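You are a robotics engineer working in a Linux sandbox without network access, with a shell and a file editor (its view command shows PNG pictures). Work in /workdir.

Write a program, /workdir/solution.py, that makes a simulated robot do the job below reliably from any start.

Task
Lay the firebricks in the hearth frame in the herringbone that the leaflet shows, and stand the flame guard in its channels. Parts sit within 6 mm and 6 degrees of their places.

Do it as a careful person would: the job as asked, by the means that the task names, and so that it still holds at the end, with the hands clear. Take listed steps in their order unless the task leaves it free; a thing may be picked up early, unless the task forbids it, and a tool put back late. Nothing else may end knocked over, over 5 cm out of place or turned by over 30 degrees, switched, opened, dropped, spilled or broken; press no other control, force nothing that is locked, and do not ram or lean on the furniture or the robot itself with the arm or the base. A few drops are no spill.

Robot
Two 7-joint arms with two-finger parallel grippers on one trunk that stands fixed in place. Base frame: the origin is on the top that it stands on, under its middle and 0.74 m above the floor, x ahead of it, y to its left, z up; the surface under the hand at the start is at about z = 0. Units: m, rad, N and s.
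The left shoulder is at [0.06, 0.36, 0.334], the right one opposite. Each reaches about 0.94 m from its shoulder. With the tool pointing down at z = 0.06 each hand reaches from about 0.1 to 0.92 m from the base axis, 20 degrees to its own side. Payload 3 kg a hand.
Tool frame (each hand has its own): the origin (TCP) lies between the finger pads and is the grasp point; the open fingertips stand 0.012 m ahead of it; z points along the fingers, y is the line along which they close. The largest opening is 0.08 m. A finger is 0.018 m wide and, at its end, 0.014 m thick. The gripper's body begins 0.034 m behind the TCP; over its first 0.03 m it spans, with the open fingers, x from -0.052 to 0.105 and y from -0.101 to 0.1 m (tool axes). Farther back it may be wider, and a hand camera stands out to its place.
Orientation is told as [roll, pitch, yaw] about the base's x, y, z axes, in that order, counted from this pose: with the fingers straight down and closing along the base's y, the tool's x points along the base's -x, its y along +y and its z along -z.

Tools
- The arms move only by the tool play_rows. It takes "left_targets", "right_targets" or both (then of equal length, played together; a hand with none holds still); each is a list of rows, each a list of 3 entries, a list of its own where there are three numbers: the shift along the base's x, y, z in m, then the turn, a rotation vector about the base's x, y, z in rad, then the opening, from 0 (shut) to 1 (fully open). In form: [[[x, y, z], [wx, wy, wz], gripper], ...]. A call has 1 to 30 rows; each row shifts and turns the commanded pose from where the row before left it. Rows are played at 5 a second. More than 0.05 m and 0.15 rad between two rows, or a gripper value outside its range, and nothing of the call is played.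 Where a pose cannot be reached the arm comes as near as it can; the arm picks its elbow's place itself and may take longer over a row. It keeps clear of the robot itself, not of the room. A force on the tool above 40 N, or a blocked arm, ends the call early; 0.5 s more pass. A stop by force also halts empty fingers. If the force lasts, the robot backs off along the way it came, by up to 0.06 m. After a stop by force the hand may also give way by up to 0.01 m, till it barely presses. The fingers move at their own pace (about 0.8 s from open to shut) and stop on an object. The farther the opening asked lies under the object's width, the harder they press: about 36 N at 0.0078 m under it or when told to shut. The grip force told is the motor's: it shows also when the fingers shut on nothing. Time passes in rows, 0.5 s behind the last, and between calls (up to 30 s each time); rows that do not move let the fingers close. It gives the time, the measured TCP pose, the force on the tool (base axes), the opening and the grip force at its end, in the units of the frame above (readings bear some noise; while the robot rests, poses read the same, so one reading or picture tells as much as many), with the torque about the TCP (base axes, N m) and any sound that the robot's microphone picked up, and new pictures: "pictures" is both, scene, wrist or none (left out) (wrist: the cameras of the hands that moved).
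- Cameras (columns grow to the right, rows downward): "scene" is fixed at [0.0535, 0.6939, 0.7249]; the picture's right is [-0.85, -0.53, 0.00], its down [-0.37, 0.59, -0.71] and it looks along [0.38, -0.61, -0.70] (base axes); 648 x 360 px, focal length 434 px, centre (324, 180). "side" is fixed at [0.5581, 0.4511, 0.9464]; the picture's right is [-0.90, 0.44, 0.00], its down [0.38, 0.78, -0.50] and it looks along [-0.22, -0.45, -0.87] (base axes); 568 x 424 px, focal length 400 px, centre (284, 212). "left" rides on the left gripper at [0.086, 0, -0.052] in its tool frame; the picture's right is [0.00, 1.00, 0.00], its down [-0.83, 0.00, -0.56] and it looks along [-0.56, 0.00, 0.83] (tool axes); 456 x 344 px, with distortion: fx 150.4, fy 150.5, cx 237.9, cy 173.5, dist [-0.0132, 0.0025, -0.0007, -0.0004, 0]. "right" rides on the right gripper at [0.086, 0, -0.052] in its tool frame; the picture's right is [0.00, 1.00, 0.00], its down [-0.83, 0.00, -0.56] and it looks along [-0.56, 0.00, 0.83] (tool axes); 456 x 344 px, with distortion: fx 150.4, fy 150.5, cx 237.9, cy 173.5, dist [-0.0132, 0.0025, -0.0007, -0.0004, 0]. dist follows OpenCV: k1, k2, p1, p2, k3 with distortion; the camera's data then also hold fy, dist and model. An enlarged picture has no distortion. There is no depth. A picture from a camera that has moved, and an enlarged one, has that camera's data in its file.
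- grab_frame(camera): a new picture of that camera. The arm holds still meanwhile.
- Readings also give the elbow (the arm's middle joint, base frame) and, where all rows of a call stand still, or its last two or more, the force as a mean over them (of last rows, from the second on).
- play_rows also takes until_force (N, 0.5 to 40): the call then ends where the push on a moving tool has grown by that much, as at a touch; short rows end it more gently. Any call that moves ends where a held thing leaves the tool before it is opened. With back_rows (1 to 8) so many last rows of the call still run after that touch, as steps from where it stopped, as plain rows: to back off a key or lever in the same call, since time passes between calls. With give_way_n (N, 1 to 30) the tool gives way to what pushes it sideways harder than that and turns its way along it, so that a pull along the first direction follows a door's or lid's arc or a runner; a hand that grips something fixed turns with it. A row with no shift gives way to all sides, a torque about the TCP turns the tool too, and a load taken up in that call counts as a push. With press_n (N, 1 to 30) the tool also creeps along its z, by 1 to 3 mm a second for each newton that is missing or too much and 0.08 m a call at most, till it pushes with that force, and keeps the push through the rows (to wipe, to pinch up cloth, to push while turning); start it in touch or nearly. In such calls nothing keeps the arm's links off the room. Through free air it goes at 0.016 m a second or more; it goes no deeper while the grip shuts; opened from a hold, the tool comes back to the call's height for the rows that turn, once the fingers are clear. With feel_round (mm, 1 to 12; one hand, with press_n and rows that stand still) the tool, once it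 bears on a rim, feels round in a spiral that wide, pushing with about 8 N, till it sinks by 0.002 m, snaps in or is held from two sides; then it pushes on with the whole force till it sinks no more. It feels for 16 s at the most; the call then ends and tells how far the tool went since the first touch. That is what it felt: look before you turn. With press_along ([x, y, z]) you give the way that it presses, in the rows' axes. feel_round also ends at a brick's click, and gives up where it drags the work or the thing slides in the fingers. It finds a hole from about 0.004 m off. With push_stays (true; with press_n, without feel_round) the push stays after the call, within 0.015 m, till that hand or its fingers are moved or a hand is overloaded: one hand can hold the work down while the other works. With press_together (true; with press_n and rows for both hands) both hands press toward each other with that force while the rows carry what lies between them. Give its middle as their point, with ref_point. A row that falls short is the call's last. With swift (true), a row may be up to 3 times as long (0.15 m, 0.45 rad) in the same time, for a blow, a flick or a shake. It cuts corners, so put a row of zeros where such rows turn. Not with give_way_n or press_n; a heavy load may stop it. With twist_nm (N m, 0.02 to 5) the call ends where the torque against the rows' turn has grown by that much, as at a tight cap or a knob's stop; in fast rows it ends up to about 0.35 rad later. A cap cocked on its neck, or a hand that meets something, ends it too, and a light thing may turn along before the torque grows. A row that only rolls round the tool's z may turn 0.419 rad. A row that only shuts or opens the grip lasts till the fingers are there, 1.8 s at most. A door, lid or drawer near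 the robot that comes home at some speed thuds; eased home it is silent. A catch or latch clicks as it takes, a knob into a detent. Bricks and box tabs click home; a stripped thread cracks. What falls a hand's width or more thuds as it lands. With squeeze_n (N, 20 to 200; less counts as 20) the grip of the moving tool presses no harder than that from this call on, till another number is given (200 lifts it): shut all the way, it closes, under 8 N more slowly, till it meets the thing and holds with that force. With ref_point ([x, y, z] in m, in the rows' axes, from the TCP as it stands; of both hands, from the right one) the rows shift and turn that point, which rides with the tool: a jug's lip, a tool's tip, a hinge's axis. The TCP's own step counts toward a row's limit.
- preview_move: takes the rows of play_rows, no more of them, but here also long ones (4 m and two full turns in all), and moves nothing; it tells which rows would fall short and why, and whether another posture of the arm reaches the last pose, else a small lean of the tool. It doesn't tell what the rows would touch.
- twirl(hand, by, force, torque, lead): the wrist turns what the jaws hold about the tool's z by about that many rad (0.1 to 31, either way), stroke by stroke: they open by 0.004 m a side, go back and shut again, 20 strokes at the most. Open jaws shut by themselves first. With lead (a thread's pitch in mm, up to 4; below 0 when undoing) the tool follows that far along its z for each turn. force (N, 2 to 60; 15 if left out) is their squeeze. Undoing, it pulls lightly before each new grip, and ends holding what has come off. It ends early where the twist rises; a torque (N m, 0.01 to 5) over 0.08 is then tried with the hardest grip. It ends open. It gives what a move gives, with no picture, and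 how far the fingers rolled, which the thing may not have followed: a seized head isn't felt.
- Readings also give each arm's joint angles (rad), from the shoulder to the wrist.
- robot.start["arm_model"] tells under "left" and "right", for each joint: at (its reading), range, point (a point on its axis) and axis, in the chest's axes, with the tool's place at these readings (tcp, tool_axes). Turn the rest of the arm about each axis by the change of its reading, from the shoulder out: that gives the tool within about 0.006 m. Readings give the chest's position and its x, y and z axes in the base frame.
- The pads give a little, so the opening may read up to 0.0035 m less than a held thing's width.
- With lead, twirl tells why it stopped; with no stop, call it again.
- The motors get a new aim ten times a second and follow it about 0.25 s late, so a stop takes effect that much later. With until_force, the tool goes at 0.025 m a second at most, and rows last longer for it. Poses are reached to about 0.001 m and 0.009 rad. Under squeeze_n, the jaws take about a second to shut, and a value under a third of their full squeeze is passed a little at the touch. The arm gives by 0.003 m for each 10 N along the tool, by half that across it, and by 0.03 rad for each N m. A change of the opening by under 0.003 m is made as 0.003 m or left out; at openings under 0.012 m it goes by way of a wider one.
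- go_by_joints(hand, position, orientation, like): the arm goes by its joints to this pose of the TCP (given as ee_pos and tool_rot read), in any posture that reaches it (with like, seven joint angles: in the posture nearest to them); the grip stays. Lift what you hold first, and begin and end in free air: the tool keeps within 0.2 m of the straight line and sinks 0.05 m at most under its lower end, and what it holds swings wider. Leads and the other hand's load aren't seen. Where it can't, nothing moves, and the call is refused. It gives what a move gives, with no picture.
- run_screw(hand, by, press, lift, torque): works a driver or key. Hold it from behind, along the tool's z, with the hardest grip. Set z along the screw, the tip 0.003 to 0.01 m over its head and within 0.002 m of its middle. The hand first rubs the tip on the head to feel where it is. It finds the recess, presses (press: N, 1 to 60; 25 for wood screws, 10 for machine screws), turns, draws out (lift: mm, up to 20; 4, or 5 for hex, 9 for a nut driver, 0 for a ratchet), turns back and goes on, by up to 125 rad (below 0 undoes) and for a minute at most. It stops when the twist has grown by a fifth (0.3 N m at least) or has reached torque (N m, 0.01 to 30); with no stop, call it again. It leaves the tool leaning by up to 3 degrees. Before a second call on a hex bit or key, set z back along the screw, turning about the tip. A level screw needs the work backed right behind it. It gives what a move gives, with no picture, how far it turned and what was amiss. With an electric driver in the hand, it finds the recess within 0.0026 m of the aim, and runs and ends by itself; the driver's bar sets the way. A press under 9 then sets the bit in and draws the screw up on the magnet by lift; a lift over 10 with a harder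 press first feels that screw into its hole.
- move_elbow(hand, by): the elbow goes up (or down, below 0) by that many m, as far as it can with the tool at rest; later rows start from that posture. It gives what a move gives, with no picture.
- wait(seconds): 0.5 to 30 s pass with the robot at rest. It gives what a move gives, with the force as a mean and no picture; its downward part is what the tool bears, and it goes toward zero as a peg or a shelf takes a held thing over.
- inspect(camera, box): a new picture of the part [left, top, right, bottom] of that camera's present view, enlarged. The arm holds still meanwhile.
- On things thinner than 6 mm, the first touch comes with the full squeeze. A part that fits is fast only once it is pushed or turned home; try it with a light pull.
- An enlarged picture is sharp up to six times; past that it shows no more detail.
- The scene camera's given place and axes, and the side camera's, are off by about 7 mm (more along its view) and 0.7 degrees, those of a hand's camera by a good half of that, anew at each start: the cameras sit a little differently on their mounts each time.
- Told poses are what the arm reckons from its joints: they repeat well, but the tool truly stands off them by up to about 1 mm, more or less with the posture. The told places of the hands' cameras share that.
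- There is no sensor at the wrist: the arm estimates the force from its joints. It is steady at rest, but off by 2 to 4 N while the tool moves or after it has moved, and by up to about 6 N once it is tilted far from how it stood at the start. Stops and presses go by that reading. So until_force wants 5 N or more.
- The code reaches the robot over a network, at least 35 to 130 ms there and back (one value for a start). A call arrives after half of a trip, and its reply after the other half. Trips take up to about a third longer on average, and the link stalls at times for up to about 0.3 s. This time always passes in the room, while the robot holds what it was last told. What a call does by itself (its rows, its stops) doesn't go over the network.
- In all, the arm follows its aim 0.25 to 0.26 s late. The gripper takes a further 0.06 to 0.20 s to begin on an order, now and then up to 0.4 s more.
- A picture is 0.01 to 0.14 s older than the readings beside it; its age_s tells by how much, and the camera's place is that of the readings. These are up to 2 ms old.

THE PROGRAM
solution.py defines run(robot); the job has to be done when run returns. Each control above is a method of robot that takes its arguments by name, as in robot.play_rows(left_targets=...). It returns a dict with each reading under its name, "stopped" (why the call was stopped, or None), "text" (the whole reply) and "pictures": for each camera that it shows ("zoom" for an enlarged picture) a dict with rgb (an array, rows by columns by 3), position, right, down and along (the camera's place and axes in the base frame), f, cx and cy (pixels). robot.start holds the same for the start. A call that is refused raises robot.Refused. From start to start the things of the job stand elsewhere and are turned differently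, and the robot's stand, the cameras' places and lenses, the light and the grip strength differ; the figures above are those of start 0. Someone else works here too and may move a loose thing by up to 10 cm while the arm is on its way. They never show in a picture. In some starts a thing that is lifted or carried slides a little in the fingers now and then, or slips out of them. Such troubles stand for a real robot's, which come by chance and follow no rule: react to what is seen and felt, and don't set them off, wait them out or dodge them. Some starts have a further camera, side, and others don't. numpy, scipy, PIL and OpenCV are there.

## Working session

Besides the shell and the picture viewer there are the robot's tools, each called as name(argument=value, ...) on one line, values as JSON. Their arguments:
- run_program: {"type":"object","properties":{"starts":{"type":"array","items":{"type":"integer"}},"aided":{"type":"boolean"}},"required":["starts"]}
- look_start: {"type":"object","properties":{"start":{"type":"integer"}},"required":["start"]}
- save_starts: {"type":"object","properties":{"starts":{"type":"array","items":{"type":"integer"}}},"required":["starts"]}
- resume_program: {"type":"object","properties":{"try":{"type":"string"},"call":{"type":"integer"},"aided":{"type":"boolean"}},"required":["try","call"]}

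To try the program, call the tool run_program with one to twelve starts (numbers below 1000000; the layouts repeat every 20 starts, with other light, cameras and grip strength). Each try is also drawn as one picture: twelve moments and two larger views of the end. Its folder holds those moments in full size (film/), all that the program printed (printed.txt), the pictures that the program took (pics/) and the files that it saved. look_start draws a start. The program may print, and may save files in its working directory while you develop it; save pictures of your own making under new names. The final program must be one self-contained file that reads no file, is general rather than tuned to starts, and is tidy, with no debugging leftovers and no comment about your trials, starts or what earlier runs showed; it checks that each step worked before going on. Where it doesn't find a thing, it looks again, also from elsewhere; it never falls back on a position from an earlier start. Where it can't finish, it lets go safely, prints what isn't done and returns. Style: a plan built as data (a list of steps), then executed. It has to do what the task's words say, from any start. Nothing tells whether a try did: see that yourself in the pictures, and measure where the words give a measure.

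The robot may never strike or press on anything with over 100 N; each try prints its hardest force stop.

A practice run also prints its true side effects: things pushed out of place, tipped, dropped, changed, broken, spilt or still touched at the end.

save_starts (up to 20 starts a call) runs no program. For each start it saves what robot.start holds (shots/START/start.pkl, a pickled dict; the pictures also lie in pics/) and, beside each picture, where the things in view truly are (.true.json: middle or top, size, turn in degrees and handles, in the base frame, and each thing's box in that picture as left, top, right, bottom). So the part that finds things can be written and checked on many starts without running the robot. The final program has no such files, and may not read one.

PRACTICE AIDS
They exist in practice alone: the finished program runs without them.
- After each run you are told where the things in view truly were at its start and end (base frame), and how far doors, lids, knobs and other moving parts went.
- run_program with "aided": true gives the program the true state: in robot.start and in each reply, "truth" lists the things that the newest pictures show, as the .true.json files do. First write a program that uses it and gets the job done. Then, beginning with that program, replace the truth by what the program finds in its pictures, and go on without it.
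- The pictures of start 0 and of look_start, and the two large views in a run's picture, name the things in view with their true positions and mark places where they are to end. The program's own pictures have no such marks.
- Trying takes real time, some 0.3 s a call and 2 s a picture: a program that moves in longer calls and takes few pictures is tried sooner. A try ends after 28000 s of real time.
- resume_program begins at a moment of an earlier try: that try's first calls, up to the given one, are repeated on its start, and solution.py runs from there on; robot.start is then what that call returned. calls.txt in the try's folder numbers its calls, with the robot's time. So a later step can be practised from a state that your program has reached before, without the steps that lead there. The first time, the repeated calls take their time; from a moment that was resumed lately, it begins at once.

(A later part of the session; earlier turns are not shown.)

```bash
cd /workdir && cat src/a_head.py src/b_geom.py src/c_arm.py src/d_things.py
```

```text
"""Lays the firebricks in the hearth frame as the leaflet shows and stands the flame guard in its channels.

The job is a list of steps (see make_plan), which run() works through. All things are found with
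the two hand cameras: a coarse search in a plan view, then a fit of their edges. Lengths are in
metres, angles in radians, and a pose is a 4 x 4 matrix in the base frame.
"""
import itertools
from collections.abc import Callable
from contextlib import suppress
from dataclasses import dataclass, field, replace
from functools import partial

import cv2
import numpy as np
from scipy.spatial.transform import Rotation

HANDS = ("left", "right")
UP = np.array([0.0, 0.0, 1.0])


class Trouble(Exception):
    """A step did not work out."""


class Touch(Trouble):
    """A move was ended by a force."""


# ---------------------------------------------------------------------------------- geometry

def pose(position=(0, 0, 0), turn=(0, 0, 0)):
    """The pose with this position and rotation vector."""
    result = np.eye(4)
    result[:3, :3] = cv2.Rodrigues(np.array(turn, float))[0]
    result[:3, 3] = position
    return result


def flat_pose(x, y, z, yaw=0.0):
    return pose((x, y, z), (0, 0, yaw))


def shifted(a, by):
    return pose(by) @ a


def raised(a, by):
    return shifted(a, by * UP)


def backed(tool, by):
    return tool @ pose((0, 0, -by))


def inverse(a):
    result = np.eye(4)
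    result[:3, :3] = a[:3, :3].T
    result[:3, 3] = -a[:3, :3].T @ a[:3, 3]
    return result


def tidy(a):
    """The pose without the rounding errors that products pile up."""
    return pose(a[:3, 3], Rotation.from_matrix(a[:3, :3]).as_rotvec())


def apply(a, points):
    return np.asarray(points) @ a[:3, :3].T + a[:3, 3]


def turn_between(a, b):
    """The rotation vector, in base axes, that takes pose a to pose b."""
    return Rotation.from_matrix(b[:3, :3] @ a[:3, :3].T).as_rotvec()


def angle(a, b):
    return float(np.linalg.norm(turn_between(a, b)))


def distance(a, b):
    return float(np.linalg.norm(a[:3, 3] - b[:3, 3]))


def yaw_of(a):
    return float(np.arctan2(a[1, 0], a[0, 0]))


def tilt_of(a):
    return float(np.arccos(min(1.0, abs(a[2, 2]))))


def levelled(a):
    return flat_pose(*a[:3, 3], yaw_of(a))


def wrap(angle, period=2 * np.pi):
    return (angle + period / 2) % period - period / 2


def unit(v):
    return v / np.linalg.norm(v, axis=-1, keepdims=True)


FINGERS_DOWN = pose(turn=(0, np.pi, 0))
CORNERS = np.array(list(itertools.product((-1.0, 1.0), repeat=3)))
FILLING = np.array(list(itertools.product(np.linspace(-1, 1, 9), np.linspace(-1, 1, 9), (-1.0, 1.0))))


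def tool_pose(x, y, z, yaw=0.0, pitch=0.0):
    """A tool pose; a positive pitch turns the hand camera toward straight down."""
    return flat_pose(x, y, z, yaw) @ pose(turn=(0, pitch, 0)) @ FINGERS_DOWN


class Boxes:
    """A set of oriented boxes."""

    def __init__(self, poses=(), halves=()):
        self.poses = np.array(poses, float).reshape(-1, 4, 4)
        self.halves = np.array(halves, float).reshape(-1, 3)

    @classmethod
    def spanning(cls, *spans):
        """Boxes from spans (x0, x1, y0, y1, z0, z1)."""
        spans = np.array(spans, float).reshape(-1, 3, 2)
        return cls([pose(s.mean(1)) for s in spans], np.abs(spans[..., 1] - spans[..., 0]) / 2)

    def __len__(self):
        return len(self.poses)

    def __add__(self, other):
        return Boxes(np.concatenate([self.poses, other.poses]), np.concatenate([self.halves, other.halves]))

    def at(self, a):
        return Boxes(a @ self.poses, self.halves)

    def grown(self, by):
        return Boxes(self.poses, self.halves + by)

    def corners(self):
        return np.concatenate([apply(a, CORNERS * half) for a, half in zip(self.poses, self.halves)])

    def local(self, points):
        """Points (..., 3) in the axes of each box: (..., box, 3)."""
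        return np.einsum("...bi,bij->...bj", points[..., None, :] - self.poses[:, :3, 3], self.poses[:, :3, :3])

    def distance_to(self, points):
        """The signed distance from each point to the nearest box."""
        if not len(self):
            return np.ones(points.shape[:-1])
        over = np.abs(self.local(points)) - self.halves
        return (np.linalg.norm(np.maximum(over, 0), axis=-1) + np.minimum(over.max(-1), 0)).min(-1)

    def gap_to(self, other):
        """The smallest gap between the two sets along a separating axis; negative where they overlap."""
        if not len(self) or not len(other):
            return 1.0
        a, b = np.broadcast_arrays(self.poses[:, None, :3, :3].swapaxes(2, 3), other.poses[None, :, :3, :3].swapaxes(2, 3))
        crossed = np.cross(a[:, :, :, None], b[:, :, None]).reshape(len(self), len(other), 9, 3)
        axes = np.concatenate([a, b, crossed], 2)
        length = np.linalg.norm(axes, axis=-1)
        between = other.poses[None, :, :3, 3] - self.poses[:, None, :3, 3]
        gap = (np.abs(axes @ between[..., None]) - np.abs(axes @ a.swapaxes(2, 3)) @ self.halves[:, None, :, None]
               - np.abs(axes @ b.swapaxes(2, 3)) @ other.halves[None, :, :, None])[..., 0]
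        return float(np.where(length > 1e-3, gap / np.maximum(length, 1e-3), -1.0).max(-1).min())

    def hide(self, points, eye):
        """Which of the points are hidden from the eye by a box."""
        hidden = np.zeros(len(points), bool)
        for chunk in np.array_split(np.arange(len(points)), len(points) // 4000 + 1):
            start = self.local(eye)[..., None]
            way = self.poses[:, :3, :3].swapaxes(1, 2) @ (points[chunk] - eye).T + 1e-12
            low, high = (-self.halves[..., None] - start) / way, (self.halves[..., None] - start) / way
            enter, leave = np.minimum(low, high).max(1), np.maximum(low, high).min(1)
            hidden[chunk] = ((enter < leave) & (leave > 0) & (enter < 1)).any(0)
        return hidden


# ---------------------------------------------------------------------------------- the arms

FINGERTIP = 0.012
MAX_OPENING = 0.08
HAND_BODY = Boxes.spanning((-0.021, 0.021, -0.101, 0.101, -0.060, -0.034), (-0.031, 0.031, -0.103, 0.103, -0.105, -0.060),
                           (-0.052, -0.028, -0.022, 0.022, -0.090, -0.040), (0.030, 0.080, -0.012, 0.012, -0.105, -0.060),
                           (0.072, 0.112, -0.022, 0.022, -0.088, -0.044))


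def finger_boxes(opening):
    """The pads and the shanks of the fingers, in the tool frame."""
    y = opening / 2
    return Boxes.spanning(*[span for s in (-1, 1) for span in (
        (-0.009, 0.009, s * y, s * (y + 0.014), -0.009, FINGERTIP),
        (-0.011, 0.011, s * (y + 0.003), s * (y + 0.027), -0.034, -0.009))])


def spin(axis, angles):
    """Rotation matrices about one axis."""
    cross = np.cross(np.eye(3), axis)
    angles = np.asarray(angles)[..., None, None]
    return np.eye(3) + np.sin(angles) * cross + (1 - np.cos(angles)) * (cross @ cross)


def angle_about(axis, a, b):
    """The turn about the axis that takes vectors a to vectors b."""
    a, b = a - (a @ axis)[..., None] * axis, b - (b @ axis)[..., None] * axis
    return np.arctan2(np.cross(a, b) @ axis, (a * b).sum(-1))


def two_turns(first, second, a, b, sign):
    """Angles about two perpendicular axes with spin(first) spin(second) a = b; NaN where there are none."""
    rest = (a * a).sum(-1) - (b @ first) ** 2 - (a @ second) ** 2
    rest = sign * np.sqrt(np.where(rest >= 0, rest, np.nan))
    middle = (b @ first)[..., None] * first + (a @ second)[..., None] * second + rest[..., None] * np.cross(first, second)
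    return angle_about(first, middle, b), angle_about(second, a, middle)


class Arm:
    """Kinematics of one arm with a spherical shoulder, and its links as strings of balls."""

    def __init__(self, model, chest):
        self.rest = np.array(model["at"])
        self.low, self.high = np.array(model["range"]).T
        self.points = apply(chest, model["point"])
        self.axes = unit(np.array(model["axis"]) @ chest[:3, :3].T)
        tool = pose(model["tcp"])
        tool[:3, :3] = Rotation.from_matrix(np.array(model["tool_axes"]).T).as_matrix()
        self.tool = chest @ tool
        self.shoulder = self.points[0]
        self.links, self.centres, self.radii = self._balls()

    def _balls(self):
        shoulder, _, upper, elbow, wrist, _, flange = self.points
        axes, ahead = self.axes, self.tool[:3, 2]
        forearm = axes[4] * np.sign(axes[4] @ (wrist - elbow))
        root = wrist - forearm * (forearm @ (wrist - elbow))
        side = -axes[5] * np.sign(axes[5, 1] * shoulder[1])
        head = flange + ahead * (ahead @ (wrist - flange))
        tcp, across, camera = self.tool[:3, 3], self.tool[:3, 1], self.tool[:3, 0]
        strings = [(0, shoulder - 0.30 * UP, shoulder - 0.22 * UP, 0.075, 3), (0, shoulder - 0.18 * UP, shoulder - 0.06 * UP, 0.062, 4),
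                   (1, shoulder - 0.07 * axes[1], shoulder + 0.07 * axes[1], 0.062, 3),
                   (2, shoulder + 0.25 * (upper - shoulder), shoulder + 0.8 * (upper - shoulder), 0.064, 4),
                   (3, elbow - 0.072 * axes[3], elbow + 0.072 * axes[3], 0.062, 3),
                   (4, root + 0.06 * forearm, root + 0.17 * forearm, 0.062, 3),
                   (5, root + 0.22 * forearm + 0.05 * side, wrist + 0.075 * side, 0.045, 4),
                   (6, wrist, head - 0.01 * ahead, 0.058, 3), (7, head + 0.05 * ahead, head + 0.085 * ahead, 0.052, 2),
                   (8, tcp - 0.068 * ahead - 0.075 * across, tcp - 0.068 * ahead + 0.075 * across, 0.04, 5),
                   (8, tcp - 0.066 * ahead - 0.03 * camera, tcp - 0.066 * ahead + 0.09 * camera, 0.03, 4),
                   (8, tcp - 0.008 * ahead - 0.04 * across, tcp - 0.008 * ahead + 0.04 * across, 0.02, 3)]
        balls = [(link, a + t * (b - a), radius) for link, a, b, radius, count in strings for t in np.linspace(0, 1, count)]
        return (np.array(column) for column in zip(*balls))

    def _motions(self, joints):
        """How each link has moved from the rest posture: (..., link, 4, 4)."""
        motion = np.broadcast_to(np.eye(4), joints.shape[:-1] + (4, 4))
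        motions = [motion]
        for k in range(7):
            step = np.array(motions[0])
            step[..., :3, :3] = spin(self.axes[k], joints[..., k] - self.rest[k])
            step[..., :3, 3] = self.points[k] - step[..., :3, :3] @ self.points[k]
            motion = motion @ step
            motions.append(motion)
        return np.stack(motions + [motion], -3)

    def forward(self, joints):
        return self._motions(np.asarray(joints))[..., 7, :, :] @ self.tool

    def balls(self, joints):
        motions = self._motions(np.asarray(joints))[..., self.links, :, :]
        return (motions[..., :3, :3] @ self.centres[..., None])[..., 0] + motions[..., :3, 3]

    def postures(self, target, margin=0.06):
        """All sets of joint angles that reach the target, for a range of angles of the last joint."""
        axes, shoulder, elbow, wrist, flange = self.axes, *self.points[[0, 3, 4, 6]]
        last = np.linspace(self.low[6] + margin, self.high[6] - margin, 72) - self.rest[6]
        whole = target @ inverse(self.tool)
        undo = spin(axes[6], -last)
        turn = whole[:3, :3] @ undo
        reach = apply(whole, undo @ (wrist - flange) + flange) - shoulder
        fore, back = (v - (v @ axes[3]) * axes[3] for v in (wrist - elbow, shoulder - elbow))
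        cosine = (fore @ fore + back @ back - (reach ** 2).sum(-1)) / (2 * np.linalg.norm(fore) * np.linalg.norm(back))
        folded = angle_about(axes[3], fore, back)
        bend = folded - np.sign(folded) * np.arccos(np.where(np.abs(cosine) <= 1, cosine, np.nan))
        bent = spin(axes[3], bend)
        seen_from_forearm = (wrist - elbow) + (elbow - shoulder) @ bent
        seen_from_hand = (reach[:, None] @ turn)[:, 0]
        branches = []
        for wrist_sign, shoulder_sign in itertools.product((1, -1), repeat=2):
            fifth, sixth = two_turns(axes[4], axes[5], seen_from_hand, seen_from_forearm, wrist_sign)
            inner = turn @ spin(axes[5], -sixth) @ spin(axes[4], -fifth) @ bent.swapaxes(1, 2)
            first, second = two_turns(axes[0], axes[1], axes[2], inner @ axes[2], shoulder_sign)
            third = angle_about(axes[2], axes[1], spin(axes[1], -second) @ spin(axes[0], -first) @ inner @ axes[1])
            branches.append(np.stack([first, second, third, bend, fifth, sixth, last], -1))
        middle = (self.low + self.high) / 2
        joints = middle + wrap(np.array(branches) + self.rest - middle)
        return joints[((joints >= self.low + margin - 1e-6) & (joints <= self.high - margin + 1e-6)).all(-1)]

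    def track(self, joints, poses, margin=0.05):
        """The postures in which the arm would follow the poses with the least motion; None where a joint ends."""
        postures = []
        for target in poses:
            for _ in range(12):
                motions = self._motions(joints)
                tool = motions[7] @ self.tool
                miss = np.r_[target[:3, 3] - tool[:3, 3], 0.3 * turn_between(tool, target)]
                if np.linalg.norm(miss) < 0.0005:
                    break
                axes = (motions[:7, :3, :3] @ self.axes[..., None])[..., 0]
                points = (motions[:7, :3, :3] @ self.points[..., None])[..., 0] + motions[:7, :3, 3]
                effect = np.c_[np.cross(axes, tool[:3, 3] - points), 0.3 * axes].T
                for _ in range(2):
                    step = effect.T @ np.linalg.solve(effect @ effect.T + 2e-5 * np.eye(6), miss)
                    step *= min(1.0, 0.25 / np.abs(step).max())
                    effect[:, (joints + step < self.low + margin) | (joints + step > self.high - margin)] = 0
                joints = joints + step
            else:
                return None
            postures.append(joints)
        return np.array(postures)

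    def own_gap(self, joints, balls):
        """The gap between the arm's outer links and its own base and upper arm."""
        inner, outer = self.links <= 2, (self.links >= 5) & (self.links <= 7)
        gaps = (np.linalg.norm(balls[..., inner, None, :] - balls[..., None, outer, :], axis=-1)
                - self.radii[inner, None] - self.radii[outer]).min((-1, -2))
        tool = self.forward(joints)
        local = (balls[..., inner, :] - tool[..., None, :3, 3]) @ tool[..., :3, :3]
        return np.minimum(gaps, (HAND_BODY.distance_to(local) - self.radii[inner]).min(-1))

    def gap_to_balls(self, joints, balls, centres, radii):
        """The gap between this arm and the balls of the other one."""
        links = self.links <= 7
        gaps = (np.linalg.norm(balls[..., links, None, :] - centres, axis=-1) - self.radii[links, None] - radii).min((-1, -2))
        tool = self.forward(joints)
        local = (centres - tool[..., None, :3, 3]) @ tool[..., :3, :3]
        return np.minimum(gaps, (HAND_BODY.distance_to(local) - radii).min(-1))


# ---------------------------------------------------------------------------------- the things

CELL, COLUMNS, ROWS = 0.050, 5, 4
BRICKS = {2: 8, 1: 4}                       # how many there are of each length in cells
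HALF_HEIGHT = 0.011
BOARD_TOP = 0.008
FLAT, ON_SIDE = np.eye(4), pose(turn=(np.pi / 2, 0, 0))
INSIDE = np.array([0.126, 0.101])           # half the room within the frame's rim
FLOOR = 0.004                               # top of the frame's plate
SEAT = FLOOR + HALF_HEIGHT
POST_HEIGHT = 0.026
CHANNEL_Y = 0.115
POSTS = Boxes.spanning((-0.114, -0.098, -0.0053, 0.0053, 0, POST_HEIGHT), (0.098, 0.114, -0.0053, 0.0053, 0, POST_HEIGHT))
RIM = Boxes.spanning(*[span for s in (-1, 1) for x, y, more, z in ((0.126, 0.101, 0.003, (FLOOR, 0.013)), (0.128, 0.103, 0.002, (0.013, 0.016)))
                       for span in ((s * x, s * (x + more), -y - more, y + more, *z), (-x - more, x + more, s * y, s * (y + more), *z))])
FRAME = Boxes.spanning((-0.1295, 0.1295, -0.1045, 0.1225, 0, FLOOR)) + RIM + POSTS.at(pose((0, CHANNEL_Y, FLOOR)))
OVER_HEARTH = Boxes.spanning((-0.13, 0.13, -0.105, 0.122, FLOOR, 0.1))
GUARD = Boxes.spanning((-0.110, 0.110, -0.0015, 0.0015, -0.030, 0.030))
GUARD_IN_POSTS = pose((0, 0, 0.030))
GUARD_IN_FRAME = pose((0, CHANNEL_Y, FLOOR)) @ GUARD_IN_POSTS
LEAFLET_LEAN = pose((0, 0, 0.003), (0, 0.53, 0))
SHEET = Boxes.spanning((0, 0.002, -0.210, 0.210, 0, 0.300)).at(LEAFLET_LEAN)
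LEAFLET = Boxes.spanning((-0.003, 0.05, -0.215, 0.215, 0, 0.305)).at(LEAFLET_LEAN)              # with its prop, and room to spare
PANEL = apply(LEAFLET_LEAN, [(0, y, z) for z in (0.025, 0.095) for y in (-0.1072, -0.195)])     # the plan of the hearth
TABLE = Boxes.spanning((-0.1, 1, -1, 1, -0.1, BOARD_TOP))
SIDE_WALL, BACK_WALL = Boxes.spanning((-0.5, 1, -0.3, 0, 0, 1.5)), Boxes.spanning((0.18, 0.5, -1, 1, 0, 1.5))    # the latter from the leaflet
NEAREST_WALL = -0.53                        # until it has looked round, the right arm keeps inside this y
TRUNK = Boxes.spanning((-0.12, 0.085, -0.05, 0.05, 0, 0.2), (-0.04, 0.04, -0.04, 0.04, 0.2, 0.6))


@dataclass(eq=False)
class Body:
    """A rigid thing made of boxes. `finish` is "clay", "iron" or "mirror"; `match`, `contrast` and `seen` come from its last fit."""
    shape: Boxes
    pose: np.ndarray
    finish: str
    match: float = 0.0
    contrast: float = 0.0
    seen: int = 0

    @property
    def boxes(self):
        return self.shape.at(self.pose)

    @property
    def half(self):
        return self.shape.halves[0]

    @property
    def cells(self):
        return int(round(2 * self.half[0] / CELL))

    @property
    def position(self):
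        return self.pose[:3, 3]


def new_brick(cells, at):
    return Body(Boxes([np.eye(4)], [(cells * CELL / 2 - 0.0005, CELL / 2 - 0.0005, HALF_HEIGHT)]), at, "clay")


def half_turns(body):
    """The turns about its upright that leave a brick or the guard looking the same."""
    count = 4 if body.cells == 1 else 2
    return [flat_pose(0, 0, 0, 2 * np.pi * k / count) for k in range(count)]


def resting(body, at, ground):
    """The pose `at`, raised or lowered so that the body's lowest corner is on the ground."""
    return raised(at, ground - body.shape.at(at).corners()[:, 2].min())


def right_way_up(guard):
    """The guard's pose, taken so that its z and its y do not point down."""
    return max((guard.pose @ pose(turn=np.pi * axis) for axis in np.eye(4, 3)), key=lambda a: a[2, 1] + a[2, 2])


def boxes_of(bodies):
    return sum((body.boxes for body in bodies), Boxes())


@dataclass(frozen=True)
class Place:
    """The cells of one brick. Seen with the channels at the back, columns count from the left and rows from the front."""
    column: int
    row: int
    columns: int
    rows: int

    @property
    def cells(self):
        return self.columns * self.rows

    @property
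    def half(self):
        return np.array([self.columns, self.rows]) * CELL / 2

    @property
    def centre(self):
        return np.array([self.column - COLUMNS / 2, self.row - ROWS / 2]) * CELL + self.half

    @property
    def pose(self):
        return flat_pose(*self.centre, SEAT, np.pi / 2 * (self.rows > 1))

    def borders(self, other, axis, sign):
        """Whether the other place adjoins this one on that side."""
        apart, reach = other.centre - self.centre, self.half + other.half
        return abs(sign * apart[axis] - reach[axis]) < 0.001 and abs(apart[1 - axis]) < reach[1 - axis] - 0.001

    def __str__(self):
        return f"the {'long' if self.cells == 2 else 'square'} brick at column {self.column + 1}, row {self.row + 1}"


def laying_order(places):
    """Row by row from the front, as in the leaflet; within a row away from the bricks that are already there."""
    order, rest = [], list(places)
    while rest:
        order.append(min(rest, key=lambda place: (
            place.row, *(not any(place.borders(other, 0, sign) for other in order) for sign in (-1, 1)), place.column)))
        rest.remove(order[-1])
    return order
```

```bash
cd /workdir && cat src/g_hand.py src/hh_worker.py
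```

```text
# ---------------------------------------------------------------------------------- moving the hands

@dataclass
class Scene:
    """What is known of the room and of the things in it. `wall` is the side wall's y; `laid` gives the brick at each filled place."""
    wall: float
    leaflet: Body = None
    frame: Body = None
    holders: Body = None
    guard: Body = None
    guard_waits: bool = False               # in its holders
    guard_stands: bool = False              # in the frame's channels
    loose: list = field(default_factory=list)
    laid: dict = field(default_factory=dict)

    @property
    def room(self):
        room = TABLE + TRUNK + SIDE_WALL.at(pose((0, self.wall, 0)))
        return room + (LEAFLET + BACK_WALL).at(self.leaflet.pose) if self.leaflet else room

    def things(self, *without):
        things = [self.frame, self.holders, self.guard, *self.loose, *self.laid.values()]
        return boxes_of(thing for thing in things if thing and thing not in without)

    def obstacles(self, *without):
        return self.room + self.things(*without)

    def hiders(self, *without):
        """What may stand in a camera's way."""
        return self.leaflet.boxes + self.things(*without)


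def glide(a, b, step=0.04, long_way=False):
    """The poses of the rows that lead from a to b."""
    swing = wrap(yaw_of(b) - yaw_of(a))
    swing -= long_way * np.copysign(2 * np.pi, swing)
    lean = turn_between(a, flat_pose(0, 0, 0, -swing) @ b)
    count = int(max(distance(a, b) / step, (abs(swing) + np.linalg.norm(lean)) / 0.13)) + 1
    return [flat_pose(*(a[:3, 3] + t * (b[:3, 3] - a[:3, 3])), t * swing) @ pose(turn=t * lean) @ shifted(a, -a[:3, 3])
            for t in np.arange(1, count + 1) / count]


def hand_boxes(opening):
    return HAND_BODY + finger_boxes(opening)


class Hand:
    """One arm with its gripper and camera. `load` is the body that it holds, `held` that body's pose in the tool frame."""

    def __init__(self, robot, side, readings, scene):
        self.robot, self.side, self.readings, self.scene = robot, side, readings, scene
        chest = pose(readings["chest position"])
        chest[:3, :3] = np.array(readings["chest axes"]).T
        self.arm = Arm(readings["arm_model"][side], chest)
        self.lens = readings["pictures"][side]
        self.cast = float(np.median(redness_of(self.lens["rgb"])))
        self.mount, self.stance = Correction(), Correction()
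        self.rest = tool_pose(0.40, self.arm.shoulder[1], 0.45)
        self.resting = min(self.arm.postures(self.rest), key=self.strain)
        self.calibrated = False
        self.other = self.load = self.held = None
        self.gap = MAX_OPENING

    @property
    def pose(self):
        result = pose(self.readings[f"{self.side}_ee_pos"])
        result[:3, :3] = Rotation.from_euler("xyz", self.readings[f"{self.side}_tool_rot"]).as_matrix()
        return result @ FINGERS_DOWN

    @property
    def joints(self):
        return np.array(self.readings[f"{self.side}_joint angles"])

    @property
    def opening(self):
        return self.readings[f"{self.side}_opening"]

    @property
    def shell(self):
        """The hand and its load, in the tool frame."""
        return hand_boxes(max(self.gap, self.opening)) + (self.load.shape.at(self.held) if self.load else Boxes())

    # ---- looking

    def look(self, points=None, margin=6):
        """A picture of all that the camera sees, or one enlarged to these points."""
        size = np.array(self.lens["rgb"].shape[1::-1])
        box = [0, 0, *size]
        if points is not None:
            local = apply(inverse(self.pose @ CAMERA @ self.mount.pose), points)
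            pixels = self.lens["f"] * local[:, :2] / np.maximum(local[:, 2:], 0.01) + (self.lens["cx"], self.lens["cy"])
            low, high = (pixels.min(0) - margin).clip(0, size), (pixels.max(0) + margin).clip(0, size)
            half = size / 2 * np.clip(((high - low) / size).max(), 1 / 6, 1)
            middle = ((low + high) / 2).clip(half, size - half)
            box = [*(middle - half), *(middle + half)]
        picture = self.robot.inspect(camera=self.side, box=[int(round(v)) for v in box])["pictures"]["zoom"]
        return View(picture, self.cast, self.mount, self.stance, (finger_boxes(self.opening).grown(0.0015) + PALM).at(self.pose))

    def views(self, points):
        return [self.look(), self.look(points)]

    # ---- single moves

    def command(self, control, **arguments):
        reply = control(**arguments)
        self.readings.update(reply)
        self.stance = Correction()
        if self.load:
            self.load.pose = self.pose @ self.held
        stopped = reply["stopped"] or ""
        if self.load and ("left the tool" in stopped or self.opening < 0.001):
            self.load = None
            raise Trouble(f"the {self.side} hand has lost what it held")
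        if stopped:
            raise (Touch if "force" in stopped else Trouble)(f"the {self.side} hand was {stopped}")

    def rows(self, path):
        return {f"{self.side}_targets": [[(b[:3, 3] - a[:3, 3]).tolist(), turn_between(a, b).tolist(), self.gap / MAX_OPENING]
                                         for a, b in zip([self.pose] + path, path)]}

    def follow(self, path, **options):
        for first in range(0, len(path), 30):
            part = path[first:first + 30]
            self.command(self.robot.play_rows, **self.rows(part), **options)
            if distance(self.pose, part[-1]) > 0.006 or angle(self.pose, part[-1]) > 0.05:
                raise Trouble(f"the {self.side} arm fell short")

    def move(self, goal, step=0.02, **options):
        self.follow(glide(self.pose, goal, step) + [goal], **options)

    def settle(self, goal):
        """Takes out what is left of a move's error."""
        for _ in range(3):
            if distance(self.pose, goal) > 0.0003 or angle(self.pose, goal) > 0.003:
                self.move(goal, 0.005)

    def feel_to(self, goal, force=12):
        """Moves slowly, so that a touch stops the hand gently."""
        self.move(goal, 0.003, until_force=force)

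    def touch(self, farthest, force=7, step=0.002):
        """Moves until the hand, or what it holds, bears on something. Tells whether it did."""
        try:
            self.move(farthest, step, until_force=force)
        except Touch:
            return True
        return False

    def open(self, gap):
        self.gap, self.load = gap, None
        self.follow([self.pose] * 2)

    def shut(self):
        self.gap = 0.0
        self.follow([self.pose] * 2)

    def set_down(self):
        """Lowers the load until it bears on something, lets it go and backs away."""
        self.touch(raised(self.pose, -self.load.boxes.corners()[:, 2].min() - 0.004))
        self.open(min(self.opening + 0.016, MAX_OPENING))
        self.move(backed(self.pose, 0.04), 0.01)

    def hold(self, body):
        self.load, self.held = body, inverse(self.pose) @ body.pose

    # ---- postures and routes

    def slack(self, joints, others=None):
        """The room that postures have to spare toward the arm itself, the other arm and the room."""
        arm, balls = self.arm, self.arm.balls(joints)
        other = self.other.arm.balls(self.other.joints if others is None else others)
        outer = (arm.links >= 2) & (arm.links <= 7)
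        return np.min([arm.own_gap(joints, balls) - 0.029, arm.gap_to_balls(joints, balls, other, self.other.arm.radii) - 0.03,
                       (self.scene.room.distance_to(balls[..., outer, :]) - arm.radii[outer]).min(-1) - 0.025], 0)

    def strain(self, joints):
        """How awkward postures are: about 0.5 with the elbow up, 1 with the arm stretched, 2 with the wrist turned over."""
        ends = np.minimum(joints - self.arm.low, self.arm.high - joints)
        cramp = np.maximum(0.25 - ends, 0).sum(-1) + np.maximum(0.9 - joints[..., 3], 0)
        return 0.3 * np.abs(joints[..., 2]) + 0.6 * np.abs(joints[..., 4]) + 2 * cramp

    def track(self, joints, path, others=None):
        """The postures along a path from these joints; None where the arm cannot follow it freely."""
        postures = self.arm.track(joints, path) if path else joints[None]
        if postures is None:
            return None
        slack = self.slack(np.vstack([joints, postures]), others)
        return postures if slack.min() > min(0.0, slack[0] - 0.002) else None

    def postures(self, goal, then=(), others=None):
        """Pairs (effort, posture) at the goal from which the arm can go on along `then`, the easiest first."""
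        joints = self.arm.postures(goal)
        slack = self.slack(joints, others) if len(joints) else np.zeros(0)
        efforts, last = self.strain(joints) + 20 * np.maximum(0.015 - slack, 0), np.inf
        for k in sorted(np.flatnonzero(slack > 0), key=lambda k: efforts[k])[:40]:
            if np.abs(joints[k] - last).max() > 0.15:
                last = joints[k]
                if self.track(last, list(then), others) is not None:
                    yield efforts[k], last

    def effort(self, goal, then=()):
        """How awkward it is to be at the goal and go on along `then` while the other arm rests; infinite if it cannot be done."""
        return next(self.postures(goal, then, self.other.resting), [np.inf])[0]

    def allowed(self, path):
        """Asks the robot whether it can follow the path."""
        thinned = path[::-1 - len(path) // 30][::-1]
        return not path or "fall short" not in self.robot.preview_move(**self.rows(thinned))["text"]

    def routes(self, goal):
        """Paths to the goal, up, across and down, on which the hand and its load touch nothing; the lowest first."""
        start, shell, things = self.pose, self.shell, self.scene.obstacles(self.load)
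        step = 0.025 if self.load else 0.04
        for height, detour, long_way in itertools.product((0.0, 0.075, 0.095, 0.125, 0.18, 0.32), (False, True), (False, True)):
            a, b = (raised(end, max(0.0, height - end[2, 3])) for end in (start, goal))
            across = glide(a, b, step, long_way)
            if detour:
                middle = across[len(across) // 2]
                middle = shifted(middle, (0.37 - middle[0, 3], 0, 0))
                across = glide(a, middle, step) + glide(middle, b, step)
            if all(shell.at(tool).gap_to(things) > 0.009 for tool in across[::-1] + [a]):
                yield glide(start, a, 0.02) + [a] + across + [b] + glide(b, goal, 0.025)

    def sweep(self, start, goal):
        """Postures by way of which the arm gets from one posture to another untouched; None if the search finds none."""
        shell, things = self.shell, self.scene.obstacles(self.load)
        least_slack = min(0.0, self.slack(np.array([start, goal])).min()) - 0.004
        least_gap = min(0.015, *(shell.at(self.arm.forward(end)).gap_to(things) - 0.002 for end in (start, goal)))

        def free(a, b):
            between = np.linspace(a, b, int(np.abs(b - a).max() / 0.05) + 2)
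            return self.slack(between).min() > least_slack and all(shell.at(tool).gap_to(things) > least_gap for tool in self.arm.forward(between))

        if least_gap < 0.005:
            return None
        dice, trees, found = np.random.default_rng(0), ([[start]], [[goal]]), [start, goal] if free(start, goal) else None
        for n in range(0 if found else 400):
            branch = trees[n % 2][dice.integers(len(trees[n % 2]))]
            step = dice.normal((0, -0.15, 0, -0.15, 0, 0, 0), 0.25) + dice.uniform(0, 0.4) * ((goal, start)[n % 2] - branch[-1])
            branch = branch + [np.clip(branch[-1] + step, self.arm.low + 0.08, self.arm.high - 0.08)]
            if free(*branch[-2:]):
                trees[n % 2].append(branch)
                nearest = min(trees[1 - n % 2], key=lambda other: np.linalg.norm(other[-1] - branch[-1]))
                if free(branch[-1], nearest[-1]):
                    found = (branch + nearest[::-1])[::(1, -1)[n % 2]]
                    break
        stops = []
        while found and len(found) > 1:
            skip = next(k for k in range(len(found) - 1, 0, -1) if k == 1 or free(found[0], found[k]))
            stops += list(np.linspace(found[0], found[skip], int(np.abs(found[skip] - found[0]).max() / 0.9) + 2)[1:])
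            found = found[skip:]
        return stops or None

    def swing(self, posture):
        """Rises clear of the things and goes by the joints into the posture. Tells whether there was a way."""
        climbs = [glide(self.pose, shifted(self.pose, (outward, 0, 0.03)), 0.01) for outward in (0.0, 0.03)]
        for climb in [[]] + climbs if self.pose[2, 3] > 0.12 else climbs + [[]]:
            start = self.track(self.joints, climb)
            stops = start is not None and self.sweep(start[-1], posture)
            if stops and self.allowed(climb):
                self.follow(climb)
                break
        else:
            return False
        for stop in stops:
            tool = self.arm.forward(stop)
            orientation = Rotation.from_matrix((tool @ FINGERS_DOWN)[:3, :3]).as_euler("xyz")
            try:
                self.command(self.robot.go_by_joints, hand=self.side, position=tool[:3, 3].tolist(),
                             orientation=orientation.tolist(), like=stop.tolist())
            except self.robot.Refused:
                return False
        return True

    def travel(self, choices):
        """Goes to one of the choices (goal, then), so that the arm can go on along `then`. Gives that choice's index."""
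        best = {k: found for k, choice in enumerate(choices) for found in itertools.islice(self.postures(*choice), 1)}
        order = sorted(best, key=lambda k: 2 * best[k][0] + 0.3 * abs(best[k][1][6] - self.joints[6]))
        for k in order:
            goal, then = choices[k]
            for path in itertools.islice(self.routes(goal), 8):
                postures = self.track(self.joints, path + list(then))
                if postures is not None and self.strain(postures[len(path) - 1]) < best[k][0] + 0.6 and self.allowed(path + list(then)):
                    self.follow(path)
                    return k
        for k, above in itertools.product(order, (0.03, 0.0, 0.08)):
            goal, then = choices[k]
            descent = glide(raised(goal, above), goal, 0.015)
            for _, posture in itertools.islice(self.postures(raised(goal, above), descent + list(then)), 3):
                if self.swing(posture) and self.allowed(descent + list(then)):
                    self.follow(descent)
                    return k
        raise Trouble(f"the {self.side} arm finds no way")

    def go(self, goal):
        self.travel([(goal, ())])

    @property
    def parked(self):
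        return np.abs(self.joints - self.resting).max() < 0.1

    def park(self):
        """Takes the arm out of the other's way, always in the same posture."""
        if not self.parked and not self.swing(self.resting):
            self.go(self.rest)


# ---------------------------------------------------------------------------------- moving things out of the way

HOVER = 0.035                               # height over a grip from which the hand looks
EASY = 1.4                                  # the effort up to which the wrist is not turned over


class Worker:
    """What the work on the bricks and that on the guard have in common."""

    def __init__(self, survey):
        self.survey, self.scene, self.hands = survey, survey.scene, (survey.left, survey.right)
        self.tried = []                     # hands and tool poses with which taking a thing has not worked
        self.drags = []

    def put_aside(self, hand):
        """Sets what the hand holds down on a free spot near the middle of the hand's board.

        A brick that is held by its faces is set down leaning, so that it settles flat.
        """
        body, tool, middle = hand.load, inverse(hand.held), self.survey.board_middle(hand)
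        roll = np.pi / 2 if body is self.scene.guard else 1.03
        lie = resting(body, min((pose(turn=(sign * roll, 0, 0)) for sign in (0, -1, 1)), key=lambda lie: (lie @ tool)[2, 2]), 0.0)
        things = self.scene.things(body) + self.scene.leaflet.boxes
        spots = [flat_pose(*(middle + (x, y, 0)), yaw) @ lie for x in np.arange(-0.09, 0.16, 0.03) for y in np.arange(-0.3, 0.31, 0.03)
                 for yaw in np.arange(4) * np.pi / 2]
        hand.other.park()
        for spot in sorted(spots, key=lambda spot: np.linalg.norm(spot[:3, 3] - middle) + 0.02 * angle(spot, body.pose)):
            above, low = raised(spot @ tool, HOVER), raised(spot @ tool, -BOARD_TOP - 0.002)
            if (body.shape.at(spot).gap_to(things) > 0.03 and hand_boxes(MAX_OPENING).at(low).gap_to(things) > 0.01
                    and hand.effort(above, [low]) < EASY):
                hand.travel([(above, [low])])
                hand.set_down()
                self.survey.parts_known = False
                return
        raise Trouble("there is no free spot to set it down")

    def ways_clear(self, bodies, room):
        """Ways (cost, body, shift) to draw one of the bodies to where `room(body)`, the room for a grip, is enough."""
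        ways = []
        for body, heading, length in itertools.product(bodies, np.arange(16) * np.pi / 8, (0.025, 0.05)):
            shift = length * flat_pose(0, 0, 0, yaw_of(body.pose) + heading)[:3, 0]
            things = self.scene.things(body) + self.scene.leaflet.boxes
            gaps = [body.shape.at(shifted(body.pose, share * shift)).gap_to(things) for share in (0, 0.3, 0.6, 1)]
            if min(gaps) > min(gaps[0], 0) - 0.002:
                moved = replace(body, pose=shifted(body.pose, shift))
                strayed = min(np.linalg.norm((self.survey.board_middle(hand) - moved.position)[:2]) for hand in self.hands)
                ways.append((strayed + 50 * max(0.0, 0.01 - room(moved, things)), body, shift))
        return ways

    def drag(self, choices):
        """Presses the fingertips on a body that leaves them no room for a grip, and draws it along the best of the ways."""
        for _, body, shift in sorted(choices, key=lambda choice: choice[0] + 0.2 * sum(old @ choice[2] > 0 for old in self.drags)):
            top = body.position[2] + body.half.min() / np.abs(body.pose[2, body.half.argmin()]).clip(0.5)
            tools = [tool_pose(*body.position[:2], top + FINGERTIP, yaw_of(body.pose) + k * np.pi / 2) for k in range(4)]
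            ways = [(raised(tool, HOVER), [tool, shifted(tool, shift)]) for tool in tools
                    if min(HAND_BODY.at(at).gap_to(self.scene.obstacles(body)) for at in (tool, shifted(tool, shift))) > 0.003]
            efforts = {hand: min((hand.effort(*way) for way in ways), default=np.inf) for hand in self.hands}
            if min(efforts.values()) < np.inf:
                break
        else:
            raise Trouble("there is no room to take it, nor to draw it clear")
        self.drags.append(shift)
        hand = min(efforts, key=efforts.get)
        hand.other.park()
        hand.gap = 0.012
        _, (tool, _) = ways[hand.travel(ways)]
        if not hand.touch(raised(tool, -0.008)):
            raise Trouble("it is not where it was")
        hand.command(hand.robot.play_rows, **hand.rows([hand.pose] * 5 + glide(hand.pose, shifted(hand.pose, shift), 0.003)), press_n=18)
        hand.command(hand.robot.play_rows, **hand.rows(glide(hand.pose, raised(hand.pose, HOVER + 0.01), 0.01)))
        body.pose = shifted(body.pose, shift)
        self.survey.frame_known = self.survey.parts_known = False
```

```bash
cd /workdir && cat src/i_bricks.py
```

```text
# ---------------------------------------------------------------------------------- laying bricks

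GRIP_GAP, RELEASE_GAP = 0.061, 0.056        # openings on the way to a brick, and to let it go
RIM_GAP = 0.02                              # the opening round the frame's rim
LOOK_HEIGHT, SLIDE_HEIGHT = 0.028, 0.016    # heights of a brick over its seat: above the others, and between them but above the rim
SAFE_DROP, MOST_DROP = 0.0105, 0.0165       # how far a brick is let fall where the fingers have no room beside it
STEEP = 0.85                                # the tilt from which a brick counts as standing on a side
JOINT = 0.0007                              # the gap aimed at between bricks
IN_FINGERS = np.array([0.004, 0.001, 0.003, 0.012, 0.08, 0.012])


@dataclass
class Grip:
    """How to take a brick: `turn` makes the fingers close along its y, `tool` is the tool's pose in that frame, `gap` the opening.

    The hand comes down `aside` of the middle. An `upright` grip takes no notice of the brick's tilt.
    A grip `by_faces` is for a brick that stands on a side.
    """
    cost: float
    brick: Body
    turn: np.ndarray
    tool: np.ndarray
    aside: float = 0.0
    gap: float = GRIP_GAP
    upright: bool = False
    by_faces: bool = False

    @property
    def pose(self):
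        turned = self.brick.pose @ self.turn
        return (levelled(turned) if self.upright else turned) @ pose((0, self.aside, 0)) @ self.tool

    @property
    def approach(self):
        """The pose from which the fingers go straight down the brick's sides."""
        return shifted(self.pose, 0.018 * (UP if self.upright else (self.brick.pose @ self.turn)[:3, 1 if self.by_faces else 2]))


def tool_on_brick(along, depth, pitch=0.0, skew=0.0):
    return flat_pose(along, 0, HALF_HEIGHT - depth, skew) @ pose(turn=(0, pitch, 0)) @ pose((0, 0, FINGERTIP)) @ FINGERS_DOWN


def grips_of(brick):
    """The grips with which a brick can be laid."""
    if tilt_of(brick.pose) > STEEP:
        return
    spare = brick.half[0] - 0.0125 - 0.007 * (brick.cells - 1)
    for turn, depth, along, pitch, aside in itertools.product(
            half_turns(brick), (0.008, 0.0055), np.linspace(-spare, spare, 2 * brick.cells + 1), (0, 0.2, -0.2, 0.4, -0.4), (0, 0.003, -0.003)):
        cost = 300 * (0.008 - depth) + 20 * abs(along) + 2 * abs(pitch) + 100 * abs(aside) + 2 * tilt_of(brick.pose)
        yield Grip(cost, brick, turn, tool_on_brick(along, depth, pitch), aside)


def rough_grips_of(brick):
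    """Grips that only serve to move a brick. They may be skewed against it, and they reach below the edges of one that leans."""
    for turn, along, pitch in itertools.product(
            half_turns(brick), np.array([0, -0.013, 0.013, -0.026, 0.026]) * (brick.cells - 1), (0, 0.3, -0.3, 0.55, 0.8)):
        cost, lean = 30 * abs(along) + 2 * abs(pitch), (brick.pose @ turn)[2, 1]
        if lean > np.sin(STEEP - 0.1):
            for yaw in (0, np.pi):
                tool = inverse(ON_SIDE) @ flat_pose(0, 0, 0, yaw) @ tool_on_brick(along, 0.004, pitch)
                yield Grip(cost, brick, turn, tool, gap=0.04, by_faces=True)
        for skew in (0, -0.2, 0.2, -0.35, 0.35, -0.5, 0.5) * int(tilt_of(brick.pose) < STEEP):
            gap = min(2 * brick.half[1] / np.cos(skew) + 0.018 * np.tan(abs(skew)) + 0.013 + 0.01 * abs(lean), MAX_OPENING)
            tool = tool_on_brick(along, max(0.013, 0.006 + 0.026 * abs(lean)), pitch, skew)
            yield Grip(cost + 5 * abs(skew), brick, turn, tool, gap=gap, upright=True)


def room_beside(brick, things):
    return max(finger_boxes(GRIP_GAP).at(brick.pose @ turn @ tool_on_brick(0, 0.008)).gap_to(things) for turn in half_turns(brick))


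class Layer(Worker):
    """Takes loose bricks and lays them in the frame."""

    def lay(self, place):
        """Lays a brick at the place. Where that cannot be done yet, moves a brick to a free spot: one that lies on the hearth,
        one of the right kind that cannot be held for laying, or one that is in the way of those."""
        loose, hearth = self.scene.loose, OVER_HEARTH.at(self.scene.frame.pose)
        strays = [brick for brick in loose if brick.boxes.gap_to(hearth) < 0]
        fitting = [brick for brick in strays or loose if brick.cells == place.cells]
        bricks = strays or fitting
        neighbours = [other for other in loose if other not in bricks and other.boxes.gap_to(boxes_of(bricks)) < 0.03]
        if not bricks:
            raise Trouble("no brick of that kind is to be seen")
        for group, target, limit in ((fitting, place, EASY), (bricks, None, EASY), (fitting, place, np.inf), (bricks, None, np.inf), (neighbours, None, np.inf)):
            choice = self.choose([grip for brick in group for grip in (*grips_of(brick), *(() if target else rough_grips_of(brick)))], target, limit)
            if choice:
                hand, grip = choice
                if self.take(hand, grip):
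                    self.bring(hand, place) if target else self.put_aside(hand)
                return
        self.drag(self.ways_home(strays) + self.ways_clear(bricks, room_beside))

    def ways_home(self, bricks):
        """Ways (cost, brick, shift) to slide bricks that lie flat in the frame into the open places next to them."""
        ways = []
        for brick, place in itertools.product(bricks, self.survey.places):
            seat = self.scene.frame.pose @ place.pose
            shift = (seat[:3, 3] - brick.position) * (1, 1, 0)
            if (place not in self.scene.laid and place.cells == brick.cells and distance(seat, brick.pose) < 0.025
                    and tilt_of(brick.pose) < 0.1 and abs(wrap(yaw_of(seat) - yaw_of(brick.pose), place.cells * np.pi / 2)) < 0.3):
                ways.append((-0.3, brick, shift + 0.002 * unit(shift)))
        return ways

    # ---- choosing

    def room_for(self, grip):
        return hand_boxes(grip.gap).at(grip.pose).gap_to(self.scene.obstacles(grip.brick))

    def drop_for(self, seated, brick):
        """How far above the tool pose `seated` the brick has to be let go for the hand to touch nothing; None if too far."""
        hand, things = hand_boxes(RELEASE_GAP), self.scene.obstacles(brick)
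        return next((drop for drop in np.arange(0.0005, MOST_DROP, 0.0005) if hand.at(raised(seated, drop)).gap_to(things) > 0.0013), None)

    def ways_in(self, hand, place, brick, tool):
        """The ways (cost, turn, goal, then) to let a brick into the place, with the tool at that pose in the brick's frame."""
        ways = []
        for turn in half_turns(brick):
            seated = self.scene.frame.pose @ place.pose @ turn @ tool
            drop = self.drop_for(seated, brick)
            if drop is not None:
                goal, then = raised(seated, LOOK_HEIGHT), [raised(seated, drop)]
                ways.append((hand.effort(goal, then) + 400 * max(0.0, drop - SAFE_DROP), turn, goal, then))
        return ways

    def choose(self, grips, place, limit):
        """The hand and the grip with which a brick is most easily taken and, if a place is given, laid there; None if the effort passes the limit."""
        best, lowest, placing = None, np.inf, {}
        for grip in sorted(grips, key=lambda grip: grip.cost):
            if grip.cost >= lowest:
                break
            room, tool = self.room_for(grip), grip.pose
            cost = grip.cost + 400 * max(0.0, 0.005 - room)
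            if room < 0.0015 or hand_boxes(grip.gap).at(raised(tool, HOVER)).gap_to(self.scene.room) < 0.012:
                continue
            for hand in self.hands:
                setbacks = sum(0.7 * (1 + (angle(tool, old) < 0.15)) for other, old in self.tried if other is hand and distance(tool, old) < 0.04)
                if cost + setbacks >= lowest or setbacks >= limit:
                    continue
                key = hand.side, grip.tool.tobytes()
                if place and key not in placing:
                    placing[key] = min((way[0] for way in self.ways_in(hand, place, grip.brick, grip.tool)), default=np.inf)
                effort = hand.effort(raised(tool, HOVER), [tool]) + setbacks
                total = cost + placing.get(key, 0.0) + effort + 0.3 * hand.parked
                if total < lowest and effort < limit:
                    best, lowest = (hand, grip), total
        return best

    # ---- taking

    def take(self, hand, grip):
        """Takes the brick up. Tells whether it did, which it does not if a close look shows that this grip will not do."""
        scene, brick = self.scene, grip.brick
        self.tried.append((hand, grip.pose))
        hand.other.park()
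        hand.gap = grip.gap
        hand.travel([(raised(grip.pose, HOVER), [grip.pose])])
        views, expected = hand.views(brick.boxes.grown(0.015).corners()), brick.pose
        near = [other for other in scene.loose if other.boxes.gap_to(brick.boxes) < 0.03]
        fit_edges(views, {other: LOOSE / (1 if other is brick else 3) for other in near}, scene.hiders(*near), 0.005)
        try_rolling(views, brick, scene.hiders(brick))
        if not is_brick(views, brick, scene.hiders(brick)):
            raise Trouble("the brick is not where it was")
        if angle(brick.pose, expected) > 0.25 or self.room_for(grip) < 0.0005 or not hand.allowed([grip.approach, grip.pose]):
            return False
        hand.move(grip.approach, 0.01)
        hand.feel_to(grip.pose)
        hand.shut()
        if not 2 * brick.half[2 if grip.by_faces else 1] - 0.005 < hand.opening < grip.gap - 0.008:
            raise Trouble("the fingers have not closed on the brick")
        self.tried.pop()
        brick.pose = brick.pose @ grip.turn
        hand.load, hand.held = brick, inverse(grip.tool)
        hand.move(raised(hand.pose, HOVER), 0.01)
        return True

    def check_hold(self, hand, views):
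        """Measures how the brick sits in the fingers."""
        brick = hand.load
        hiders = self.scene.hiders(brick)
        slid = [hand.pose @ pose((x, 0, z), (0, turn, 0)) @ hand.held
                for x, z, turn in itertools.product((-0.01, 0, 0.01), (0, 0.004), (-0.3, -0.15, 0, 0.15, 0.3))]
        refit(views, brick, slid, IN_FINGERS, hiders, 0.004)
        if not is_brick(views, brick, hiders):
            raise Trouble("the brick is not in the fingers as it should be")
        hand.hold(brick)

    # ---- laying

    def aim(self, place, joint):
        """Where the brick is to lie, a joint's width from its neighbours and the rim, and the way in which it is free to stand off."""
        into_frame = inverse(self.scene.frame.pose)
        spot, free = np.array(place.pose), np.zeros(3)
        for axis in (0, 1):
            limits = {}
            for sign in (-1, 1):
                faces = [(sign * brick.boxes.at(into_frame).corners()[:, axis]).min()
                         for other, brick in self.scene.laid.items() if place.borders(other, axis, sign)]
                free[axis] += sign * (not faces)
                if abs(sign * place.centre[axis] + place.half[axis] - INSIDE[axis]) < 0.002:
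                    faces.append(INSIDE[axis])
                if faces:
                    limits[sign] = sign * (min(faces) - (place.half[axis] - 0.0005) - joint)
            if len(limits) == 2:
                spot[axis, 3] = np.mean(list(limits.values()))
            elif axis == 1 and limits:
                spot[axis, 3], = limits.values()
            else:
                spot[axis, 3] = np.clip(spot[axis, 3], limits.get(-1, -1), limits.get(1, 1))
        return self.scene.frame.pose @ spot, self.scene.frame.pose[:3, :3] @ free

    def bring(self, hand, place):
        scene, brick = self.scene, hand.load
        self.check_hold(hand, hand.views(brick.boxes.corners()))
        ways = self.ways_in(hand, place, brick, inverse(hand.held))
        ways = [way for way in ways if way[0] < min(other[0] for other in ways) + 0.5]
        turn = ways[hand.travel([way[2:] for way in ways])][1]
        joint = JOINT
        for _ in range(7):
            views = hand.views(brick.boxes.grown(0.02).corners())
            self.check_hold(hand, views)
            self.survey.follow_hearth(views)
            spot, free = self.aim(place, joint)
            seated = spot @ turn @ inverse(hand.held)
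            drop = self.drop_for(seated, brick)
            if drop is None:
                raise Trouble("the hand has no room at the place")
            above = shifted(seated, 0.0035 * free + LOOK_HEIGHT * UP)
            if distance(hand.pose, above) > 0.007 or angle(hand.pose, above) > 0.03:
                hand.move(above, 0.01)
                continue
            try:
                self.let_in(hand, above, seated, drop)
                break
            except Trouble:
                if not hand.load:
                    raise
                joint = min(joint + 0.001, 0.003)
                hand.move(raised(hand.pose, above[2, 3] - hand.pose[2, 3]), 0.005)
        else:
            raise Trouble("the brick does not go into its place")
        hand.open(RELEASE_GAP)
        brick.pose = spot @ turn
        hand.move(raised(hand.pose, HOVER), 0.01)
        views = hand.views(brick.boxes.grown(0.02).corners())
        self.survey.follow_hearth(views)
        if not self.survey.is_seated(views, place, brick):
            raise Trouble("the brick does not lie flat at its place")
        scene.loose.remove(brick)
        scene.laid[place] = brick

    @staticmethod
    def let_in(hand, above, seated, drop):
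        """Lowers the brick beside its neighbours, slides it up to them and lowers it as far as the fingers can go."""
        hand.settle(above)
        hand.feel_to(raised(above, SLIDE_HEIGHT - LOOK_HEIGHT))
        hand.feel_to(raised(seated, SLIDE_HEIGHT))
        hand.settle(raised(seated, SLIDE_HEIGHT))
        hand.feel_to(raised(seated, drop))

    # ---- making room

    def lack_of_room(self):
        """By how much the frame has to come toward the robot for the hand to be clear of the leaflet at all open places."""
        frame, leaflet = self.scene.frame.pose, LEAFLET.at(self.scene.leaflet.pose)
        tools = [[frame @ place.pose @ turn @ tool_on_brick(0, 0.008) for turn in half_turns(new_brick(place.cells, np.eye(4)))]
                 for place in self.survey.places if place not in self.scene.laid] + [[frame @ GUARD_IN_FRAME @ GUARD_GRIP]]
        return next((pull for pull in np.arange(0, 0.04, 0.005) if all(any(
            HAND_BODY.at(shifted(tool, (-pull, 0, 0))).gap_to(leaflet) > 0.002 for tool in ways) for ways in tools)), 0.04)

    def pull_frame(self):
        """Pinches the frame's near rim and draws it away from the leaflet."""
        scene, pull = self.scene, (-self.lack_of_room() - 0.004, 0, 0)
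        rims = [scene.frame.pose @ flat_pose(0, 0, 0, k * np.pi / 2) @ pose((0, INSIDE[1 - k % 2] + 0.002, BOARD_TOP + 0.001)) for k in range(4)]
        rim = min(rims, key=lambda rim: rim[0, 3])
        tools = [rim @ flat_pose(along, 0, FINGERTIP, yaw) @ FINGERS_DOWN for along in (0, -0.05, 0.05) for yaw in (0, np.pi)]
        ways = [(raised(tool, 0.05), [tool, shifted(tool, pull)]) for tool in tools
                if hand_boxes(RIM_GAP).at(tool).gap_to(scene.obstacles(scene.frame)) > 0][:2]
        hand = min(self.hands, key=lambda hand: min((hand.effort(*way) for way in ways), default=np.inf))
        hand.other.park()
        hand.gap = RIM_GAP
        _, (tool, pulled) = ways[hand.travel(ways)]
        hand.feel_to(tool)
        hand.shut()
        if not 0.001 < hand.opening < 0.008:
            raise Trouble("the fingers have not closed on the frame's rim")
        hand.feel_to(pulled, 25)
        hand.open(RIM_GAP)
        hand.move(raised(hand.pose, 0.05), 0.01)
        for body in (scene.frame, *scene.laid.values()):
            body.pose = shifted(body.pose, pull)
        self.survey.frame_known = False
```

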